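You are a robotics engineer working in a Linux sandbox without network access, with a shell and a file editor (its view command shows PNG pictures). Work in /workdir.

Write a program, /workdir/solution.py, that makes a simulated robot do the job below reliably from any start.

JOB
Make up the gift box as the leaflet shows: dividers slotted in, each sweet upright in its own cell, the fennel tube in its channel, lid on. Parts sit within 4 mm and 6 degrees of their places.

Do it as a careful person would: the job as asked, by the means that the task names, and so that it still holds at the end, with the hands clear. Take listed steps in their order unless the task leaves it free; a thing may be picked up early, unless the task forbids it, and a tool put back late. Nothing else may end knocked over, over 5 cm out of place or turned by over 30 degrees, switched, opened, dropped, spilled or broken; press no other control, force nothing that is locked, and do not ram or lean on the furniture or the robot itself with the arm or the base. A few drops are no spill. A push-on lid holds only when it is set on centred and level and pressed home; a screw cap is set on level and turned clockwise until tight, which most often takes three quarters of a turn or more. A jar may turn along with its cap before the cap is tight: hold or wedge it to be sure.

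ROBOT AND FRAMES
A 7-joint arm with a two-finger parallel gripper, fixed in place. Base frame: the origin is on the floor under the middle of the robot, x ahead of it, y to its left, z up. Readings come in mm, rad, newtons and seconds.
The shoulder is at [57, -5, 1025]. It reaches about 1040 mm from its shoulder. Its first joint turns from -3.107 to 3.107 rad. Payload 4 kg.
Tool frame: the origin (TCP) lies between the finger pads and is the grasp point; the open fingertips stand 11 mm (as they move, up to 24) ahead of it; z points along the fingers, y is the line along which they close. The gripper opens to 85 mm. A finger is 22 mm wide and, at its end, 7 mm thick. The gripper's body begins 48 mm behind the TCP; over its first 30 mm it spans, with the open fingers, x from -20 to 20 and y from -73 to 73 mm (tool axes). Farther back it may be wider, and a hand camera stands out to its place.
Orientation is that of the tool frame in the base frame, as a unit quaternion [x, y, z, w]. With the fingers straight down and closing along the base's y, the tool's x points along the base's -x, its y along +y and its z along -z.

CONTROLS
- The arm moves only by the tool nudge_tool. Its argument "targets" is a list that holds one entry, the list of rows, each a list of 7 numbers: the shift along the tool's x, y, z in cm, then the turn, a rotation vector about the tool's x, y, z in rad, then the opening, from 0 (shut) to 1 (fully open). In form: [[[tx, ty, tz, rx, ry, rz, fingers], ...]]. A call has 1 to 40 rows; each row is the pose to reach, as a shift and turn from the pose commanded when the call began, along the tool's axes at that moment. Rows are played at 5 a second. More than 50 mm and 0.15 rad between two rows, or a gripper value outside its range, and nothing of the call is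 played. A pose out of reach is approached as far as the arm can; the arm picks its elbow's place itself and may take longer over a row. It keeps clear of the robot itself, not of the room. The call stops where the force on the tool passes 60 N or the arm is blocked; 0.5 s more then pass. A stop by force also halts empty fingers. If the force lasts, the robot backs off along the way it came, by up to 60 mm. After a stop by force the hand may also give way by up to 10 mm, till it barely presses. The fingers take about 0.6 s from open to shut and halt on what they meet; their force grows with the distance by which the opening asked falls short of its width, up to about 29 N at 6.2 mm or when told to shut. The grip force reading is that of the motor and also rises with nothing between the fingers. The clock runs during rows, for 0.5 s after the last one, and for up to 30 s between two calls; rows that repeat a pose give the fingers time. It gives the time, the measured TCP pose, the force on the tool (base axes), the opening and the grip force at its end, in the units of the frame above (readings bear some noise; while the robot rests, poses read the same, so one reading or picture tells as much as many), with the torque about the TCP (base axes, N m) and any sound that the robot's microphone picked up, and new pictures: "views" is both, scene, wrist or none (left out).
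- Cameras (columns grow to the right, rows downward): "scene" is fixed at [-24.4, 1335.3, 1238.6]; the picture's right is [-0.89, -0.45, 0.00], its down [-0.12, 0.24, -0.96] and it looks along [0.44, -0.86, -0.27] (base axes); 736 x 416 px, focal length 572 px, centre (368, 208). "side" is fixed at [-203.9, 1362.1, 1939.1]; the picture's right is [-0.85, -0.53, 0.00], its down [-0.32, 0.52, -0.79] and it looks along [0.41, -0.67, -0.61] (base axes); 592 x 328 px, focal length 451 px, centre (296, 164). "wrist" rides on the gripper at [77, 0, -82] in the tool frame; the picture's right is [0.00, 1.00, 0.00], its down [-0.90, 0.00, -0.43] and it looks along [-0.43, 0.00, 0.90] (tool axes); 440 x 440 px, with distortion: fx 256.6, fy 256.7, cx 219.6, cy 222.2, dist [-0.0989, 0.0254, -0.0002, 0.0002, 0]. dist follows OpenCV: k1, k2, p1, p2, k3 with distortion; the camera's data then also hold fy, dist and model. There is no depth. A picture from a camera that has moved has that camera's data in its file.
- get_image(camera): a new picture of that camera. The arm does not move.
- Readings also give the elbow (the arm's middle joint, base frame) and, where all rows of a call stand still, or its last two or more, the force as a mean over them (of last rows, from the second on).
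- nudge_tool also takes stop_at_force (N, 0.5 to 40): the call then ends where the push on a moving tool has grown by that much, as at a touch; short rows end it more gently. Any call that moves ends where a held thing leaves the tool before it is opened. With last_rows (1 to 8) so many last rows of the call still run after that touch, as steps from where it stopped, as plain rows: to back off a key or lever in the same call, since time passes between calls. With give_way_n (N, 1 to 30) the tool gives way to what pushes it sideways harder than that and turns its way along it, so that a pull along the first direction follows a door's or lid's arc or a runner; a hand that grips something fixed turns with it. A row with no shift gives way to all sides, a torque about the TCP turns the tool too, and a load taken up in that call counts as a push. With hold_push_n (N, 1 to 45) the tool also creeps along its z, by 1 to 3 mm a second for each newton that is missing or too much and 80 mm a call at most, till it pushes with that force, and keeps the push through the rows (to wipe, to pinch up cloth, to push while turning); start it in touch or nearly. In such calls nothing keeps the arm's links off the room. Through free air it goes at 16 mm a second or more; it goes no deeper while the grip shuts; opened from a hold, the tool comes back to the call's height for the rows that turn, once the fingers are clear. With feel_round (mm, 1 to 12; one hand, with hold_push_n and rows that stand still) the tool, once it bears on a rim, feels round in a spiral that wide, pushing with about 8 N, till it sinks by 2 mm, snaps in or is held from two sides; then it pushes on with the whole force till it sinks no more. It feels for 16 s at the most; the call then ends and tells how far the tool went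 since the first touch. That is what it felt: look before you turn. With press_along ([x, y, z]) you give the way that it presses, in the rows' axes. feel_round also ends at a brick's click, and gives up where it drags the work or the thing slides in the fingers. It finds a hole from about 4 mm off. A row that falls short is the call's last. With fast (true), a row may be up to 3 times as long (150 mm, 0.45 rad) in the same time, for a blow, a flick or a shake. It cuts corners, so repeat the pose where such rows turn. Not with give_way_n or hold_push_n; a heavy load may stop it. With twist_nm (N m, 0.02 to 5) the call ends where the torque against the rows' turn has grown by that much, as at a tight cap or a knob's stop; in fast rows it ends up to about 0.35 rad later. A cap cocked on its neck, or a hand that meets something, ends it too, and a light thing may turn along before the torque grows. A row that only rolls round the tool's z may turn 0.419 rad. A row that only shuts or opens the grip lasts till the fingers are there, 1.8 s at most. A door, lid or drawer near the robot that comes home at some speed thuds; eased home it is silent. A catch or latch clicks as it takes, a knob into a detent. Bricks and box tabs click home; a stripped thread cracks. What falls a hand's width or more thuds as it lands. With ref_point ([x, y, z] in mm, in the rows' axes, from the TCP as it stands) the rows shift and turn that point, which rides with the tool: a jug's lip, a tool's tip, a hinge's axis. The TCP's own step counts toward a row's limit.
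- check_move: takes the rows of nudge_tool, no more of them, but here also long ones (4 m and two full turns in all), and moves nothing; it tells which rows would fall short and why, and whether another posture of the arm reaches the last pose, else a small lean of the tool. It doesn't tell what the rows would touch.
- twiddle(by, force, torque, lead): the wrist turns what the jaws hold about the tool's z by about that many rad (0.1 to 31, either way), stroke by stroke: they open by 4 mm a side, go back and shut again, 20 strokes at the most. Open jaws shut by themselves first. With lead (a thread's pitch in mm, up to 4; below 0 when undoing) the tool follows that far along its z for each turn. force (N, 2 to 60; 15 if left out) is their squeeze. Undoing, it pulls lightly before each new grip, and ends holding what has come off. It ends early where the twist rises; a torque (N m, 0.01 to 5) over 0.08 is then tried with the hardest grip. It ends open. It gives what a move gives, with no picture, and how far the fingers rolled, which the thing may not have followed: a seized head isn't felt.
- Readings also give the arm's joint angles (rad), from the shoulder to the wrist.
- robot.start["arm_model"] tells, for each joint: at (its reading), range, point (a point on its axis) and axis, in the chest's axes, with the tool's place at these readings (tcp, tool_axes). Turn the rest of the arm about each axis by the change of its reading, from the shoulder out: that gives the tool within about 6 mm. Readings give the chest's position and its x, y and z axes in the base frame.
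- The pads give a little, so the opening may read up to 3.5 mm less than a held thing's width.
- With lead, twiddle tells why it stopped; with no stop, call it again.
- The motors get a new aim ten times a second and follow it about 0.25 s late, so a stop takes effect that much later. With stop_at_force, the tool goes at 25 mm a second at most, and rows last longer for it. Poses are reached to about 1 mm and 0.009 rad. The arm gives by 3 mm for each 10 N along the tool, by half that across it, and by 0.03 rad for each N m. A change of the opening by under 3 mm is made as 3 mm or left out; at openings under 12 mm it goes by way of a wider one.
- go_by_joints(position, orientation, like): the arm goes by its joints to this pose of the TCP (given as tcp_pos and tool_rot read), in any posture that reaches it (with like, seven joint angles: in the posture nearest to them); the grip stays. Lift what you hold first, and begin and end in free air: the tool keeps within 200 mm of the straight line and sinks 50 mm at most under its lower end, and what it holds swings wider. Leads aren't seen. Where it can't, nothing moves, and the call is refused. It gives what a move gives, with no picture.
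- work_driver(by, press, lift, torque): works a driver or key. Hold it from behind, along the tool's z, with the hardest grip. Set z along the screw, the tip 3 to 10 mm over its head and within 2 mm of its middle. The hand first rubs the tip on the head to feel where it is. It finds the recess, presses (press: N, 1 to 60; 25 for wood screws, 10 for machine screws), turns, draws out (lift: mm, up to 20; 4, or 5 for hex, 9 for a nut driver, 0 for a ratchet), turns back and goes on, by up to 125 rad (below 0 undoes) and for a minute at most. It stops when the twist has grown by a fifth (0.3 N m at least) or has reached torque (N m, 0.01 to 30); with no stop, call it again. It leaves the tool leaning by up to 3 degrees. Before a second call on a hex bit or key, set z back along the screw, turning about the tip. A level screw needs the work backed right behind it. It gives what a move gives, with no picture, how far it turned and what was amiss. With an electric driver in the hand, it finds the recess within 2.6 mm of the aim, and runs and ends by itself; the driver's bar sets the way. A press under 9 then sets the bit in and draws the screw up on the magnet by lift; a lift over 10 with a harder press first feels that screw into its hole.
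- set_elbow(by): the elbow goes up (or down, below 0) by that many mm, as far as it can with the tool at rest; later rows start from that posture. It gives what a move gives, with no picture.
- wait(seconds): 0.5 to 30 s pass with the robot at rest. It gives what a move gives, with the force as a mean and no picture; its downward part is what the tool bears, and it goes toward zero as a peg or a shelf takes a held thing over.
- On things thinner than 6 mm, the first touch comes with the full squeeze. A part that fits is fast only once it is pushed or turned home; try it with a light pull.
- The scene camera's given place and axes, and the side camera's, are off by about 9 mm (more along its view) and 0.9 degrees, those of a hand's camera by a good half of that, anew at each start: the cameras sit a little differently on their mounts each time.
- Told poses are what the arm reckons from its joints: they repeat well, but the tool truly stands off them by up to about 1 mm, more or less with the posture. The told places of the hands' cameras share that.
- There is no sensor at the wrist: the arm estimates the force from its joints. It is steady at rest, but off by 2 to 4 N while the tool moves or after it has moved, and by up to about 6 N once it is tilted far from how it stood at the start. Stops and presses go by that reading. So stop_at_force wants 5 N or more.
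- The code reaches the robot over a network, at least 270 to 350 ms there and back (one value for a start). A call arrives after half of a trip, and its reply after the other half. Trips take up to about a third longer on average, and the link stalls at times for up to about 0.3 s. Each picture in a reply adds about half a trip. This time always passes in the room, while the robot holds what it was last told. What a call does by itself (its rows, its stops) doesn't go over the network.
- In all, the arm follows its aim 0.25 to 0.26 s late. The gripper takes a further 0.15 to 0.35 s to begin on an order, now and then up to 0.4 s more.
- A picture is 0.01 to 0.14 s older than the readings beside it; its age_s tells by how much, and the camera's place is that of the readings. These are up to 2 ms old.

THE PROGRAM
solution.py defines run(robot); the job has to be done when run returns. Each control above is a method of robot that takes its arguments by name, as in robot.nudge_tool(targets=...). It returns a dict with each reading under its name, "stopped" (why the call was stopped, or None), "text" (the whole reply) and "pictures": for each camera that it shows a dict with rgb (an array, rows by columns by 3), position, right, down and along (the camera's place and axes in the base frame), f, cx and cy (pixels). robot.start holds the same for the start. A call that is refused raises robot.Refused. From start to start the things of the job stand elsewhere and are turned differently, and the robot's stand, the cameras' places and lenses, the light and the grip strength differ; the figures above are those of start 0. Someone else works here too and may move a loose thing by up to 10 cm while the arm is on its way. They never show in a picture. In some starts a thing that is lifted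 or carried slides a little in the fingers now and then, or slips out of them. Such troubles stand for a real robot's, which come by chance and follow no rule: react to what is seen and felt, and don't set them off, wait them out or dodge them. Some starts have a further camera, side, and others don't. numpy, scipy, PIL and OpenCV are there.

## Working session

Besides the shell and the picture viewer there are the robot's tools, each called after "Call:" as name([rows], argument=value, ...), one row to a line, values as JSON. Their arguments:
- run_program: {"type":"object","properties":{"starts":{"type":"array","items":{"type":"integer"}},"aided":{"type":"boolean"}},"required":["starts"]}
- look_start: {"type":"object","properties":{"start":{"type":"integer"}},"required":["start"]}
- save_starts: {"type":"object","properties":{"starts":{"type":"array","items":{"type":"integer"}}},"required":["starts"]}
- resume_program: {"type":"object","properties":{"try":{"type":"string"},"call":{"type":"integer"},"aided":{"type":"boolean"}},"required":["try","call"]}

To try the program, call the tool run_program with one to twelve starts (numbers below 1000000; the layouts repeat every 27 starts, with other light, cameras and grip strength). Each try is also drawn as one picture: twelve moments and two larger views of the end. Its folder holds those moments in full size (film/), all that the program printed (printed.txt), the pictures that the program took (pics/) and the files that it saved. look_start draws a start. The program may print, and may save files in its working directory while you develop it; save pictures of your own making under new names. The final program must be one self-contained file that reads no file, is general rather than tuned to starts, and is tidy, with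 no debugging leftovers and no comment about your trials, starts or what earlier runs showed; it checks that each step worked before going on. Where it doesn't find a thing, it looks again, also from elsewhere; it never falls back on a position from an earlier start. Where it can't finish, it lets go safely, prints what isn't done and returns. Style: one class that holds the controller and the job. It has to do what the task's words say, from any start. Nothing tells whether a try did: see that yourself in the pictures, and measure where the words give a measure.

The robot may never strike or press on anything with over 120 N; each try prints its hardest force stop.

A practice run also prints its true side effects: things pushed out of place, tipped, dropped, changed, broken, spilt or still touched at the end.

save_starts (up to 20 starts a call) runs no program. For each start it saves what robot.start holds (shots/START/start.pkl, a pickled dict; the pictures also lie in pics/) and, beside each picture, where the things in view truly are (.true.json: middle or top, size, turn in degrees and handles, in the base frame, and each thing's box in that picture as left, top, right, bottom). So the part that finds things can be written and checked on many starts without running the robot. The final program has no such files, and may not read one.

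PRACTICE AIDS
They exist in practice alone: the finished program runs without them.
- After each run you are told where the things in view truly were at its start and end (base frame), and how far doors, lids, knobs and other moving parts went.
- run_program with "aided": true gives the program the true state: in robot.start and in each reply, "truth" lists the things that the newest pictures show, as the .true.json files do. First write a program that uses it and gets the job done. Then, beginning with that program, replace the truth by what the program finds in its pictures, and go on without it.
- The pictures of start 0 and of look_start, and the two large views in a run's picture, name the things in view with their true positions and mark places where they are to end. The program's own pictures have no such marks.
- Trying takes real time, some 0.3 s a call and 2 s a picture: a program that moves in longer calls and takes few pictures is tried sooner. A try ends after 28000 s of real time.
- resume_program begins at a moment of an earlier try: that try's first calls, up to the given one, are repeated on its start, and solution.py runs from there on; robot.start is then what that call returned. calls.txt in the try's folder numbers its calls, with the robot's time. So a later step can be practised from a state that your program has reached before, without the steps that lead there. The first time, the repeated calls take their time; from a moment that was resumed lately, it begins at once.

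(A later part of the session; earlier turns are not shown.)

```bash
cd /workdir && ls && wc -l p1.py p2.py && cat p1.py
```

```text
an.py
b.sh
cal.py
dbg.py
dev.py
ds.py
ev.py
he_004_start6.npy
main.py
mont.py
mounts.pkl
p1.py
p2.py
pics
runs
shots
solution.py
start0
sweets.pkl
t.py
t2.py
tu.py
v
x.py
  660 p1.py
  455 p2.py
 1115 total
"""Make up the gift box as the leaflet shows: dividers, sweets, fennel tube, lid.

Lengths are in mm and angles in rad. A pose is a 4 x 4 matrix in the base frame.
The box's frame has its origin in the middle of its underside, x along its long
side and y toward the channel.
"""
from types import SimpleNamespace

import cv2
import numpy as np
from scipy.ndimage import gaussian_filter1d
from scipy.optimize import least_squares
from scipy.spatial.transform import Rotation

DEG = np.pi / 180

# The workplace and the parts.
BENCH = 760.0
BOARD = BENCH + 8
TRAY = BENCH + 4
BOX_HALF = np.array([95.0, 83.0])
BOX_HEIGHT = 35.0
CARD = 3.0
CHANNEL_WALL_Y = 59.5
CHANNEL_Y = 70.5
DIVIDER_HEIGHT = 20.0
FLOOR = 4.0
GRID_TOP = FLOOR + DIVIDER_HEIGHT
LONG, SHORT = 182.0, 136.0
SWEET_WIDTH = 35.0
SWEET_GRIPPED_AT = 12.5
SWEET_SEEN_AT = {"laddu": 14.5, "barfi": 17.0, "peda": 19.0, "pink": 19.0}
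TUBE_LENGTH, TUBE_WIDTH, TUBE_CAP = 116.0, 15.5, 14.0
LID_HALF = np.array([99.5, 87.5])
LID_HEIGHT = 18.3
RIBBON_HALF = 8.0

# The leaflet: where the dividers go (length, x, y, yaw) and the rows of sweets, from the channel on.
DIVIDERS = ((LONG, 0, 12, 0), (LONG, 0, -34, 0),
            (SHORT, -46, -11, 90 * DEG), (SHORT, 0, -11, 90 * DEG), (SHORT, 46, -11, 90 * DEG))
CELL_X = (-69, -23, 23, 69)
ROWS = ((35, ("laddu", "barfi", "peda", "pink")),
        (-11, ("pink", "laddu", "barfi", "peda")),
        (-57, ("peda", "pink", "laddu", "barfi")))

# The arm and the hand.
SHOULDER = np.array([60.0, 0.0, 1025.0])
WRIST_TO_TCP = 310.0
LONGEST_STRETCH = 716.0
CAMERA_IN_TOOL = np.array([77.0, 0.0, -82.0])
FULL_OPENING = 85.0
PIXEL_MIDDLE = 0.0
TRAVEL_HEIGHT = BENCH + 110
CARRY_HEIGHT = BENCH + BOX_HEIGHT + 10
SURVEY_SPOTS = ((540, 170), (540, -110), (540, 470))
TRIES = 4


# ---------------------------------------------------------------- geometry

def wrap(angle, period=2 * np.pi):
    return (angle + period / 2) % period - period / 2


def pose(xyz=(0, 0, 0), yaw=0.0, turn=None):
    """A pose from a place and either a yaw or a rotation vector."""
    result = np.eye(4)
    result[:3, :3] = Rotation.from_rotvec([0, 0, yaw] if turn is None else turn).as_matrix()
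    result[:3, 3] = xyz
    return result


def inverse(frame):
    return np.linalg.inv(frame)


def apply(frame, points):
    return np.asarray(points, float) @ frame[:3, :3].T + frame[:3, 3]


def yaw_of(frame):
    return np.arctan2(frame[1, 0], frame[0, 0])


def tilt_of(frame):
    return np.arccos(np.clip(frame[2, 2], -1, 1))


def turn_of(frame):
    return Rotation.from_matrix(frame[:3, :3]).as_rotvec()


def shifted(frame, dx=0.0, dy=0.0, dz=0.0):
    return pose((dx, dy, dz)) @ frame


def apart(a, b):
    return np.linalg.norm(a[:3, 3] - b[:3, 3])


def aligned(frame, like, period=np.pi):
    """The frame, turned about its z by whole periods to point most like another."""
    return frame @ pose(yaw=period * np.round(wrap(yaw_of(like) - yaw_of(frame)) / period))


def corners(xs, ys, zs):
    return np.array([(x, y, z) for x in xs for y in ys for z in zs], float)


def tip_length(opening):
    """How far the fingertips stand ahead of the TCP; they swing on 57.5 mm links."""
    return np.sqrt(57.5 ** 2 - (opening / 2 - 5.5) ** 2) - 33.0


def bearing(point):
    """The direction from the shoulder to a point."""
    return np.arctan2(point[1] - SHOULDER[1], point[0] - SHOULDER[0])


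def outward(yaw, point, period=np.pi):
    """Of the yaws that differ from this one by whole periods, the one that points most away from the robot."""
    return bearing(point) + wrap(yaw - bearing(point), period)


def hand_axes(heading, pitch, roll=0.0):
    """Fingers down and the camera toward the heading; a pitch above 0 turns the fingers that way too."""
    return pose(yaw=heading) @ pose(turn=(np.pi, 0, 0)) @ pose(turn=(0, pitch, 0)) @ pose(turn=(roll, 0, 0))


def hand_pose(tips, axes, opening):
    """The tool's pose with the middle of its fingertips at a point."""
    return pose(tips) @ axes @ pose((0, 0, -tip_length(opening)))


def heading_and_lean(tool):
    """Splits the tool's orientation into a heading and a lean, a level rotation vector."""
    axis = np.cross([0, 0, -1], tool[:3, 2])
    lean = axis / np.sinc(np.arccos(np.clip(-tool[2, 2], -1, 1)) / np.pi)
    return yaw_of(pose(turn=-lean) @ tool), lean


def in_reach(tool, rise=0.0):
    wrist = apply(tool, (0, 0, -WRIST_TO_TCP)) + [0, 0, rise]
    return np.linalg.norm(wrist - SHOULDER) <= LONGEST_STRETCH


def twist(tool):
    """How far the camera is turned from facing away from the robot."""
    return abs(wrap(heading_and_lean(tool)[0] - bearing(tool[:3, 3])))


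def eye_pose(point, height, heading, pitch, back=0.0):
    """A tool pose in reach with the camera that high over a point, and that far back from it."""
    away = pose(yaw=bearing(point))[:3, 0]
    for extra in range(60):
        axes = hand_axes(heading, min(pitch + extra * DEG, max(pitch, 28 * DEG)))
        eye = np.add(point, [0, 0, height]) - back * pose(yaw=heading)[:3, 0] - 4 * extra * away
        tool = pose(eye) @ axes @ pose(-CAMERA_IN_TOOL)
        if in_reach(tool):
            break
    return tool


# ---------------------------------------------------------------- pictures

def make_view(picture, mount, tool, opening):
    """A wrist picture with its corrected camera pose and a mask of what the fingers leave free."""
    told = pose(picture["position"])
    axes = np.column_stack([picture["right"], picture["down"], picture["along"]])
    told[:3, :3] = Rotation.from_matrix(axes).as_matrix()
    rgb = np.asarray(picture["rgb"], np.float32)
    view = SimpleNamespace(
        rgb=rgb, told=told, camera=told @ mount, tool=tool,
        lens=np.array([[picture["f"], 0, picture["cx"]],
                       [0, picture.get("fy", picture["f"]), picture["cy"]], [0, 0, 1]]),
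        dist=np.array(picture.get("dist", np.zeros(5)), float),
        free=np.zeros(rgb.shape[:2], np.uint8))
    view.free[2:int(0.9 * rgb.shape[0]), 2:-2] = 1
    tip = tip_length(opening)
    for side in (-1, 1):
        inner = side * (opening / 2 - 2)
        hide(view, apply(tool, corners((-13, 13), (inner, inner + side * 17), (tip + 2, tip - 45))))
        hide(view, apply(tool, corners((-20, 20), (inner - side * 8, side * 75), (tip - 47, -48))))
    return view


def project(view, points):
    local = apply(inverse(view.camera), points)
    depth = np.maximum(local[..., 2], 1.0)
    x, y = local[..., 0] / depth, local[..., 1] / depth
    r2 = np.minimum(x * x + y * y, 2.5)
    k1, k2, p1, p2, k3 = view.dist
    radial = 1 + r2 * (k1 + r2 * (k2 + r2 * k3))
    u = x * radial + 2 * p1 * x * y + p2 * (r2 + 2 * x * x)
    v = y * radial + 2 * p2 * x * y + p1 * (r2 + 2 * y * y)
    return np.stack([u, v], -1) * np.diag(view.lens)[:2] + view.lens[:2, 2] - PIXEL_MIDDLE


def hide(view, points):
    """Marks the outline of these points as covered."""
    outline = cv2.convexHull(np.clip(project(view, points), -3000, 3000).astype(np.int32))
    cv2.fillConvexPoly(view.free, outline, 0)


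def sample(view, points):
    """The colours at a 2-D array of points, and whether each is in free sight."""
    where = np.clip(project(view, points), -3000, 3000).astype(np.float32)
    colours = cv2.remap(view.rgb, where, None, cv2.INTER_CUBIC)
    return np.maximum(colours, 0), cv2.remap(view.free, where, None, cv2.INTER_NEAREST) > 0


def grid(half_x, half_y, step):
    nx, ny = int(half_x / step), int(half_y / step)
    return np.meshgrid(np.arange(-nx, nx + 1) * step, np.arange(-ny, ny + 1) * step)


def plan(view, frame, half_x, half_y, step):
    """The picture as it falls on the x-y plane of a frame: colours, sight mask, x and y."""
    x, y = grid(half_x, half_y, step)
    colours, seen = sample(view, apply(frame, np.stack([x, y, 0 * x], -1)))
    return colours, seen, x, y


def ramp(value, zero, one):
    return np.clip((value - zero) / (one - zero), 0, 1)


def likeness(colours, material):
    """From 0 to 1: how much each colour looks like the material."""
    colours = np.ascontiguousarray(colours, np.float32)
    hue, sat, val = np.moveaxis(cv2.cvtColor(colours + 1, cv2.COLOR_RGB2HSV), -1, 0)

    def near(middle, half, soft):
        return ramp(np.abs(wrap(hue - middle, 360)), half + soft, half)

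    if material == "card":
        return near(35, 15, 12) * ramp(sat, 0.14, 0.26)
    if material == "white":
        return ramp(sat, 0.30, 0.16) * ramp(val, 50, 110)
    if material == "ribbon":
        return near(0, 9, 9) * ramp(sat, 0.40, 0.58) * ramp(val, 25, 45)
    if material == "laddu":
        return near(29, 8, 5) * ramp(sat, 0.58, 0.68) * ramp(val, 60, 90)
    if material == "barfi":
        return near(88, 24, 14) * ramp(sat, 0.20, 0.32) * ramp(val, 25, 50)
    if material == "peda":
        return near(17, 9, 5) * ramp(sat, 0.22, 0.34) * ramp(sat, 0.80, 0.70) * ramp(val, 20, 35)
    if material == "sprinkle":
        return near(75, 32, 8) * ramp(sat, 0.25, 0.35)
    if material == "pink":
        return near(330, 16, 10) * ramp(sat, 0.08, 0.16) * ramp(sat, 0.66, 0.54) * ramp(val, 70, 110)
    if material == "cap":
        return near(46, 7, 4) * ramp(sat, 0.42, 0.55) * ramp(val, 50, 90)
    return near(85, 35, 15) * ramp(sat, 0.08, 0.16) * ramp(val, 60, 100)  # fennel


def mean_over(mask):
    return mask.astype(np.float32) / max(1, mask.sum())


def sweep(layers, template, reach, step, yaws):
    """Slides a template over plan layers at each yaw. Gives, per cell, the best score and its yaw."""
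    x, y = grid(reach, reach, step)
    best = np.full(layers[0].shape, -np.inf, np.float32)
    best_yaw = np.zeros(layers[0].shape)
    for yaw in yaws:
        u, v = np.cos(yaw) * x + np.sin(yaw) * y, np.cos(yaw) * y - np.sin(yaw) * x
        score = sum(cv2.filter2D(layer.astype(np.float32), -1, kernel, borderType=cv2.BORDER_CONSTANT)
                    for layer, kernel in zip(layers, template(u, v)))
        best_yaw[score > best] = yaw
        best = np.maximum(best, score)
    return best, best_yaw


def peak(score, yaws, x, y, centre, z):
    """The best cell of a sweep: its score and pose."""
    at = np.unravel_index(np.argmax(score), score.shape)
    return float(score[at]), pose((centre[0] + x[at], centre[1] + y[at], z), yaws[at])


# ---------------------------------------------------------------- edges

def find_edges(view, frame, edges, span, material=None, chunk=10.0):
    """Looks for a model's straight edges within span of where the frame puts them.

    An edge is (axis, place, z, start, end, side): the line where that axis equals place.
    With a material, it is where the material ends toward side; without, any step in colour.
    Gives one row per piece found: its ray in the camera's axes, axis, place and z.
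    """
    step = max(0.2, span / 16)
    offsets = np.arange(-span - 1.6, span + 1.61, step)
    inside = np.abs(offsets) <= span
    hits = []
    for axis, place, z, start, end, side in edges:
        pieces = max(1, int((end - start) / chunk))
        along = start + (np.arange(pieces * 6) + 0.5) * (end - start) / (pieces * 6)
        points = np.full((len(along), len(offsets), 3), float(z))
        points[..., axis] = place + offsets
        points[..., 1 - axis] = along[:, None]
        colours, seen = sample(view, apply(frame, points))
        profiles = colours.reshape(pieces, 6, -1, 3).mean(1)
        seen = seen.reshape(pieces, -1).all(1)
        if material:
            slope = -side * gaussian_filter1d(likeness(profiles, material), 0.7 / step, 1, order=1) / step
            least = 0.12
        else:
            slope = np.linalg.norm(gaussian_filter1d(profiles, 0.3 / step, 1, order=1), axis=2) / step
            least = 7.0
        for piece in np.flatnonzero(seen):
            i = np.argmax(np.where(inside, slope[piece], -np.inf))
            before, top, after = slope[piece, i - 1:i + 2]
            if top < least or top < before or top < after:
                continue
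            point = points[piece * 6:piece * 6 + 6, i].mean(0)
            point[axis] += step * 0.5 * (before - after) / min(before - 2 * top + after, -1e-9)
            ray = apply(inverse(view.camera) @ frame, point)
            hits.append([*ray / np.linalg.norm(ray), axis, place, z])
    return np.array(hits).reshape(-1, 6)


def edge_errors(camera, frame, hits):
    """How far each piece of edge lies from its line in the model."""
    local = inverse(frame) @ camera
    rays = hits[:, :3] @ local[:3, :3].T
    points = local[:3, 3] + rays * ((hits[:, 5] - local[2, 3]) / rays[:, 2])[:, None]
    return np.where(hits[:, 3] == 0, points[:, 0], points[:, 1]) - hits[:, 4]


def fit_edges(view, frame, hits, tolerance, slack):
    """Moves a frame onto its edges. Slack is the likely error in x, y, z and about these axes."""
    slack = np.asarray(slack, float)

    def moved(change):
        return frame @ pose(change[:3] * slack[:3], turn=change[3:] * slack[3:])

    def errors(change):
        misfit = edge_errors(view.camera, moved(change), hits) / tolerance
        return np.r_[np.sign(misfit) * np.sqrt(np.log1p(misfit ** 2)), 1.5 * change]

    return moved(least_squares(errors, np.zeros(6)).x)


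# ---------------------------------------------------------------- the box

def rim_edges(half, z, margin):
    return [(axis, side * half[axis], z, margin - half[1 - axis], half[1 - axis] - margin, side)
            for axis in (0, 1) for side in (-1, 1)]


def over_box(box, x, y):
    local = apply(inverse(box), np.stack([x, y, 0 * x], -1))
    return np.all(np.abs(local[..., :2]) < BOX_HALF, -1)


def box_outline(view, box):
    """The edges that part the box from the cloth: its rim, or the foot of a wall that faces the camera."""
    eye = apply(inverse(box), view.camera[:3, 3])
    return [(axis, place, 0.0 if side * (eye[axis] - place) > 0 else z, start, end, side)
            for axis, place, z, start, end, side in rim_edges(BOX_HALF, BOX_HEIGHT, 5)]


def box_edges(view, box):
    """The rim's edges, but for those that are seen too close to another one."""
    eye = apply(inverse(box), view.camera[:3, 3])
    outer = [edge for edge in rim_edges(BOX_HALF, BOX_HEIGHT, 5)
             if not -1 < edge[5] * (eye[edge[0]] - edge[1]) < 12]
    return outer + rim_edges(BOX_HALF - CARD, BOX_HEIGHT, 3)


def refine_box(view, box, span=9.0, lift=0.6):
    """The box's pose from its rim, near a guess. None if too little of the rim is there."""
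    for reach in (span, 3.0):
        hits = find_edges(view, box, box_outline(view, box), reach, "card")
        if len(hits) < 10:
            return None
        box = fit_edges(view, box, hits, reach / 4, (10, 10, lift, 0, 0, 0.1))
    for reach, tolerance in ((1.5, 0.5), (1.1, 0.25)):
        hits = find_edges(view, box, box_edges(view, box), reach)
        if len(hits) < 10:
            return None
        box = fit_edges(view, box, hits, tolerance, (3, 3, lift, lift / 200, lift / 200, 0.03))
    hits = hits[np.abs(edge_errors(view.camera, box, hits)) < 0.6]
    if min(np.sum(hits[:, 3] == 0), np.sum(hits[:, 3] == 1)) < 6 or len(hits) < 24:
        return None
    return SimpleNamespace(pose=box, hits=hits)


def search_box(view, centre, radius):
    """The best place for an open box round a point: score and pose, with the channel on either side."""
    step, reach = 2.5, 140
    rim, seen, x, y = plan(view, pose((*centre[:2], BENCH + BOX_HEIGHT)), radius + reach, radius + reach, step)
    foot, foot_seen, _, _ = plan(view, pose((*centre[:2], BENCH)), radius + reach, radius + reach, step)
    card = likeness(rim, "card") * 2 - 1
    beyond = np.minimum(card, likeness(foot, "card") * 2 - 1)

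    def template(u, v):
        out = np.maximum(np.abs(u) - BOX_HALF[0], np.abs(v) - BOX_HALF[1])
        inside = 0.8 * mean_over((out < -5) & (out > -35)) + 0.2 * mean_over((out < 0) & (out > -6))
        outside = 0.8 * mean_over((out > 6) & (out < 13)) + 0.2 * mean_over((out > 0) & (out < 6))
        return inside / 2, -outside / 2, -mean_over(out < -5) * 6

    ribbon = cv2.erode(likeness(rim, "ribbon"), np.ones((2, 2)))
    layers = (card * seen, beyond * (seen & foot_seen), ribbon * seen)
    score, yaws = sweep(layers, template, reach, step, np.arange(0, 180, 3) * DEG)
    return peak(np.where(np.hypot(x, y) <= radius, score, -1), yaws, x, y, centre, BENCH)


def channel_side(view, box):
    """Above 0 where the channel's wall shows on the frame's +y side, below 0 on the other."""
    strengths = []
    for side in (1, -1):
        colours, seen, _, y = plan(view, box @ pose((0, side * CHANNEL_WALL_Y, GRID_TOP)), 80, 4, 0.5)
        shade = np.log(cv2.blur(colours.sum(2), (12, 1)) + 10)
        steps = np.abs(shade[3:] - shade[:-3]).max(0)[seen.all(0)]
        strengths.append(np.percentile(steps, 25) if len(steps) > 80 else np.nan)
    return strengths[0] - strengths[1]


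def calibrate(sightings, mount, box):
    """The camera's true place on the hand, from edges of the same box seen from several sides.

    A sighting is a view and a fit. Gives the mount, the box's pose and the worst view's misfit.
    """
    def solved(change):
        return (mount @ pose(change[:3], turn=change[3:6] / 200),
                pose((*box[:2, 3] + change[6:8], BENCH), yaw_of(box) + change[8] / 200))

    def misfits(change):
        new_mount, new_box = solved(change)
        return [edge_errors(view.told @ new_mount, aligned(new_box, fit.pose), fit.hits) for view, fit in sightings]

    change = least_squares(lambda c: np.concatenate(misfits(c) + [0.05 * c[:6]]), np.zeros(9),
                           loss="soft_l1", f_scale=0.3).x
    return *solved(change), max(np.median(np.abs(errors)) for errors in misfits(change))


# ---------------------------------------------------------------- the dividers

def search_divider(view, centre, radius, length, box):
    """A divider that stands on the card-coloured board: score and the pose of its top edge."""
    step, reach = 2.0, 120
    top = BOARD + DIVIDER_HEIGHT
    colours, seen, x, y = plan(view, pose((*centre[:2], top)), radius + reach, radius + reach, step)
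    blue = np.log(colours[..., 2] + 12)
    lines = ramp(blue - cv2.morphologyEx(blue, cv2.MORPH_OPEN, np.ones((7, 7))), 0.1, 0.5)
    lines = cv2.dilate(lines * likeness(colours, "white"), np.ones((2, 2))) * seen
    board = likeness(colours, "card") * seen

    def template(u, v):
        u, v = np.abs(u) - length / 2, np.abs(v)
        past = (u > 5) & (u < 20) & (v < 3)
        beside = (u < 0) & (v > 9) & (v < 16)
        return mean_over((u < 0) & (v < 1.5)) - 0.6 * mean_over(past) - 0.5 * mean_over(beside), 0.5 * mean_over(beside)

    score, yaws = sweep([lines, np.minimum(board * 1.5, 1) - 1], template, reach, step, np.arange(0, 180, 2) * DEG)
    wanted = (np.hypot(x, y) <= radius) & ~over_box(box, centre[0] + x, centre[1] + y)
    return peak(np.where(wanted, score, -1), yaws, x, y, centre, top)


def half_crossing(values, places, start, way, level):
    """Where the values first fall below level, going from start in the given way."""
    i = start
    while 0 <= i + way < len(values) and values[i + way] >= level:
        i += way
    if not 0 <= i + way < len(values):
        return None
    return places[i] + (places[i + way] - places[i]) * (values[i] - level) / max(values[i] - values[i + way], 1e-6)


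def trace_divider(view, frame, length, span=8.0, start=None):
    """Follows a divider's white top edge, which should run along the frame's x axis.

    Gives the frame moved onto it, its two ends along x (None where hidden) and the share of
    its length that showed; or None if it isn't there.
    """
    start = -length / 2 if start is None else start
    step = 0.25
    for reach in (span, 2.5):
        colours, seen, x, y = plan(view, frame, length / 2 + 16, reach + 5, step)
        blue = cv2.blur(colours[..., 2], (17, 1))
        band = cv2.blur(blue, (1, 9))
        ridge = band - np.maximum(np.roll(band, 13, 0), np.roll(band, -13, 0))
        ridge[np.abs(y) > reach] = 0
        found, tried = [], 0
        for column in np.flatnonzero((x[0] > start + 4) & (x[0] < length / 2 - 4))[::12]:
            row = np.argmax(ridge[:, column])
            if not seen[max(row - 14, 0):row + 15, column].all():
                continue
            tried += 1
            profile = blue[:, column]
            if ridge[row, column] < max(8, 0.1 * profile[row]):
                continue
            sides = [half_crossing(profile, y[:, 0], row, way, (profile[row] + profile[row + 14 * way]) / 2)
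                     for way in (-1, 1)]
            if None not in sides and 1.8 < sides[1] - sides[0] < 6:
                found.append((x[0, column], np.mean(sides)))
        if len(found) < 5:
            return None
        along, across = np.array(found).T
        first, second = np.triu_indices(len(along), 2)
        slope = np.median((across[second] - across[first]) / (along[second] - along[first]))
        line = least_squares(lambda c: c[0] + c[1] * along - across, [np.median(across - slope * along), slope],
                             loss="cauchy", f_scale=0.25)
        frame = frame @ pose((0, line.x[0], 0), np.arctan(line.x[1]))
    share = np.sum(np.abs(line.fun) < 0.7) / tried
    colours, seen, x, _ = plan(view, frame, length / 2 + 16, 0.8, step)
    blue, seen, x = colours[..., 2].mean(0), seen.all(0), x[0]
    white = likeness(colours, "white").mean(0)
    ends = []
    for way in (-1, 1):
        zone = np.abs(x - way * length / 2) < 13
        drop = -way * gaussian_filter1d(blue, 2.5, order=1) * np.roll(gaussian_filter1d(white, 3), way * 9)
        at = np.argmax(np.where(zone, drop, 0))
        good = drop[at] > 1.0 and seen[at - 8:at + 9].all() and way * length / 2 >= start
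        ends.append(half_crossing(blue, x, at - way * 7, way, (blue[at - 7] + blue[at + 7]) / 2) if good else None)
    return SimpleNamespace(pose=frame, ends=ends, share=share)


# ---------------------------------------------------------------- the sweets and the tube

def search_sweets(view, kind, centre, radius):
    """The sweets of one kind round a point, as (score, pose of the underside), the best first."""
    step = 1.5
    colours, seen, x, y = plan(view, pose((*centre[:2], TRAY + SWEET_SEEN_AT[kind])), radius + 30, radius + 30, step)
    sprinkled = 8.5 if kind == "peda" else 0.0

    def template(u, v):
        r = np.hypot(u, v)
        return [mean_over((r >= sprinkled) & (r < 13)) - 1.5 * mean_over((r > 19) & (r < 25))]

    score, _ = sweep([likeness(colours, kind) * seen], template, 26, step, [0.0])
    if sprinkled:
        score *= ramp(cv2.blur(likeness(colours, "sprinkle"), (9, 9)), 0.03, 0.2)
    score[np.hypot(x, y) > radius] = -1
    found = []
    while score.max() > 0.35 and len(found) < 12:
        at = np.unravel_index(np.argmax(score), score.shape)
        found.append((float(score[at]), pose((centre[0] + x[at], centre[1] + y[at], TRAY))))
        score[np.hypot(x - x[at], y - y[at]) < 28] = -1
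    return found


def refine_sweet(view, kind, place, shaded=False):
    """A sweet's pose from the outline of its colour; the yaw is that of a barfi's sides. None if it isn't there."""
    step = 0.4
    top_only = kind == "barfi" and not shaded
    colours, seen, x, y = plan(view, pose(place + [0, 0, SWEET_SEEN_AT[kind] + 6 * top_only]), 30, 30, step)
    colours = cv2.GaussianBlur(colours, (0, 0), 1.5)
    like = likeness(colours * (2.5 if shaded else 1.5), kind) * seen
    core = (like > 0.5) & (np.hypot(x, y) < 13)
    if core.sum() * step ** 2 < 100:
        return None
    if top_only:
        brightness = colours.sum(2)
        like *= ramp(brightness / np.median(brightness[core]), 0.45, 0.65)

    def template(u, v):
        r = np.hypot(u, v)
        return [(np.clip((15.8 - r) / 3, -1, 1) * (r > 10) * (r < 21)).astype(np.float32)]

    score, _ = sweep([like], template, 21, step, [0.0])
    at = np.unravel_index(np.argmax(np.where(np.hypot(x, y) < 9, score, -np.inf)), score.shape)
    offsets = (x - x[at]) + 1j * (y - y[at])
    r = np.abs(offsets)
    refine_sweet.body = like[(r > 9) & (r < 12.5)].mean() - like[(r > 19) & (r < 22)].mean()  # DBG
    if like[(r > 9) & (r < 12.5)].mean() - like[(r > 19) & (r < 22)].mean() < 0.55:
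        return None
    yaw = np.angle(-np.sum((like * offsets ** 4)[r < 19])) / 4
    return pose(place + [x[at], y[at], 0], yaw)


def search_tube(view, centre, radius, z=TRAY + TUBE_WIDTH / 2):
    """The fennel tube round a point: score and the pose of its middle."""
    step, reach = 1.5, 75
    colours, seen, x, y = plan(view, pose((*centre[:2], z)), radius + reach, radius + reach, step)
    cap, fennel = likeness(colours, "cap") * seen, likeness(colours, "fennel") * seen
    inner = TUBE_LENGTH / 2 - TUBE_CAP

    def template(u, v):
        caps = (np.abs(u) > inner) & (np.abs(u) < TUBE_LENGTH / 2) & (np.abs(v) < 6)
        body = (np.abs(u) < inner) & (np.abs(v) < 6)
        beside = (np.abs(u) < TUBE_LENGTH / 2 + 8) & (np.abs(v) > 10) & (np.abs(v) < 16)
        return ((mean_over(caps) - mean_over(body) - mean_over(beside)) / 2,
                (mean_over(body) - mean_over(beside)) / 2)

    score, yaws = sweep([cap, fennel], template, reach, step, np.arange(0, 180, 3) * DEG)
    return peak(np.where(np.hypot(x, y) <= radius, score, -1), yaws, x, y, centre, z)


def refine_tube(view, tube):
    """The tube's pose from its yellow caps: across from their middles, along from where they meet the fennel."""
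    step, joint = 0.4, TUBE_LENGTH / 2 - TUBE_CAP
    for _ in range(2):
        marks = []
        for way in (-1, 1):
            frame = tube @ pose((way * joint, 0, TUBE_WIDTH / 2))
            colours, seen, x, _ = plan(view, frame, 16, 2.5, step)
            yellow = np.log((colours[..., 0].mean(0) + 6) / (colours[..., 2].mean(0) + 6))
            rise = way * gaussian_filter1d(yellow, 0.8 / step, order=1) / step
            at = np.argmax(np.where((np.abs(x[0]) < 12) & seen.all(0), rise, 0))
            frame = tube @ pose((way * (joint + TUBE_CAP / 2) + x[0, at], 0, 0))
            colours, seen, _, y = plan(view, frame, 10, 14, step)
            cap = likeness(2 * cv2.GaussianBlur(colours, (0, 0), 1.5), "cap") * seen
            cap = cap[:, cap.sum(0) > 0.7 * cap.sum(0).max()].mean(1) if cap.any() else cap[:, 0]
            if rise[at] < 0.12 or cap.sum() * step < 7:
                return None
            marks.append(apply(frame, (0, np.average(y[:, 0], weights=cap), 0)))
        line = marks[1] - marks[0]
        tube = pose(np.mean(marks, 0), np.arctan2(line[1], line[0]))
    refine_tube.length = np.linalg.norm(line)  # DBG
    return tube if abs(np.linalg.norm(line) - TUBE_LENGTH + TUBE_CAP) < 8 else None


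# ---------------------------------------------------------------- the lid

def search_lid(view, centre, radius, z=BOARD + LID_HEIGHT):
    """The lid by its crossed ribbons: score and the pose of the middle of its top."""
    step, reach = 2.5, 120
    colours, seen, x, y = plan(view, pose((*centre[:2], z)), radius + reach, radius + reach, step)

    def template(u, v):
        u, v = np.abs(u), np.abs(v)
        on_lid = (u < LID_HALF[0]) & (v < LID_HALF[1])
        arms = on_lid & (np.minimum(u, v) < RIBBON_HALF)
        flanks = on_lid & (np.minimum(u, v) > RIBBON_HALF + 3) & (np.minimum(u, v) < 25) & (np.hypot(u, v) > 25)
        past = ~on_lid & (np.minimum(u, v) < RIBBON_HALF) & (np.maximum(u, v) < 112)
        return mean_over(arms) - mean_over(flanks) - 0.2 * mean_over(past), 0.5 * mean_over(flanks)

    layers = likeness(colours, "ribbon") * seen, likeness(colours, "card") * seen - 1
    score, yaws = sweep(layers, template, reach, step, np.arange(0, 180, 3) * DEG)
    return peak(np.where(np.hypot(x, y) <= radius, score, -1), yaws, x, y, centre, z)


def ribbon_edges():
    edges = []
    for axis in (0, 1):
        end = LID_HALF[1 - axis] - 3
        for side in (-1, 1):
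            edges += [(axis, side * RIBBON_HALF, 0.0, -end, -26, side), (axis, side * RIBBON_HALF, 0.0, 26, end, side)]
    return edges


def refine_lid(view, lid, span=9.0, slack=(10, 10, 4, 0.06, 0.06, 0.1)):
    """The lid's pose, tilt included, from its ribbons and the edges of its top."""
    ends = [(axis, side * LID_HALF[axis], 0.0, -5, 5, side) for axis in (0, 1) for side in (-1, 1)]
    for reach in (span, 4.0):
        hits = np.vstack([find_edges(view, lid, ribbon_edges(), reach, "ribbon"),
                          find_edges(view, lid, ends, reach, "ribbon", chunk=2.5)])
        if len(hits) < 12:
            return None
        lid = fit_edges(view, lid, hits, reach / 4, slack)
    for reach, tolerance in ((2.5, 0.6), (1.3, 0.25)):
        hits = find_edges(view, lid, ribbon_edges() + rim_edges(LID_HALF, 0.0, 4), reach)
        if len(hits) < 20:
            return None
        lid = fit_edges(view, lid, hits, tolerance, slack)
    hits = hits[np.abs(edge_errors(view.camera, lid, hits)) < 0.7]
    if min(np.sum(hits[:, 3] == 0), np.sum(hits[:, 3] == 1)) < 8:
        return None
    return SimpleNamespace(pose=lid, hits=hits)
```

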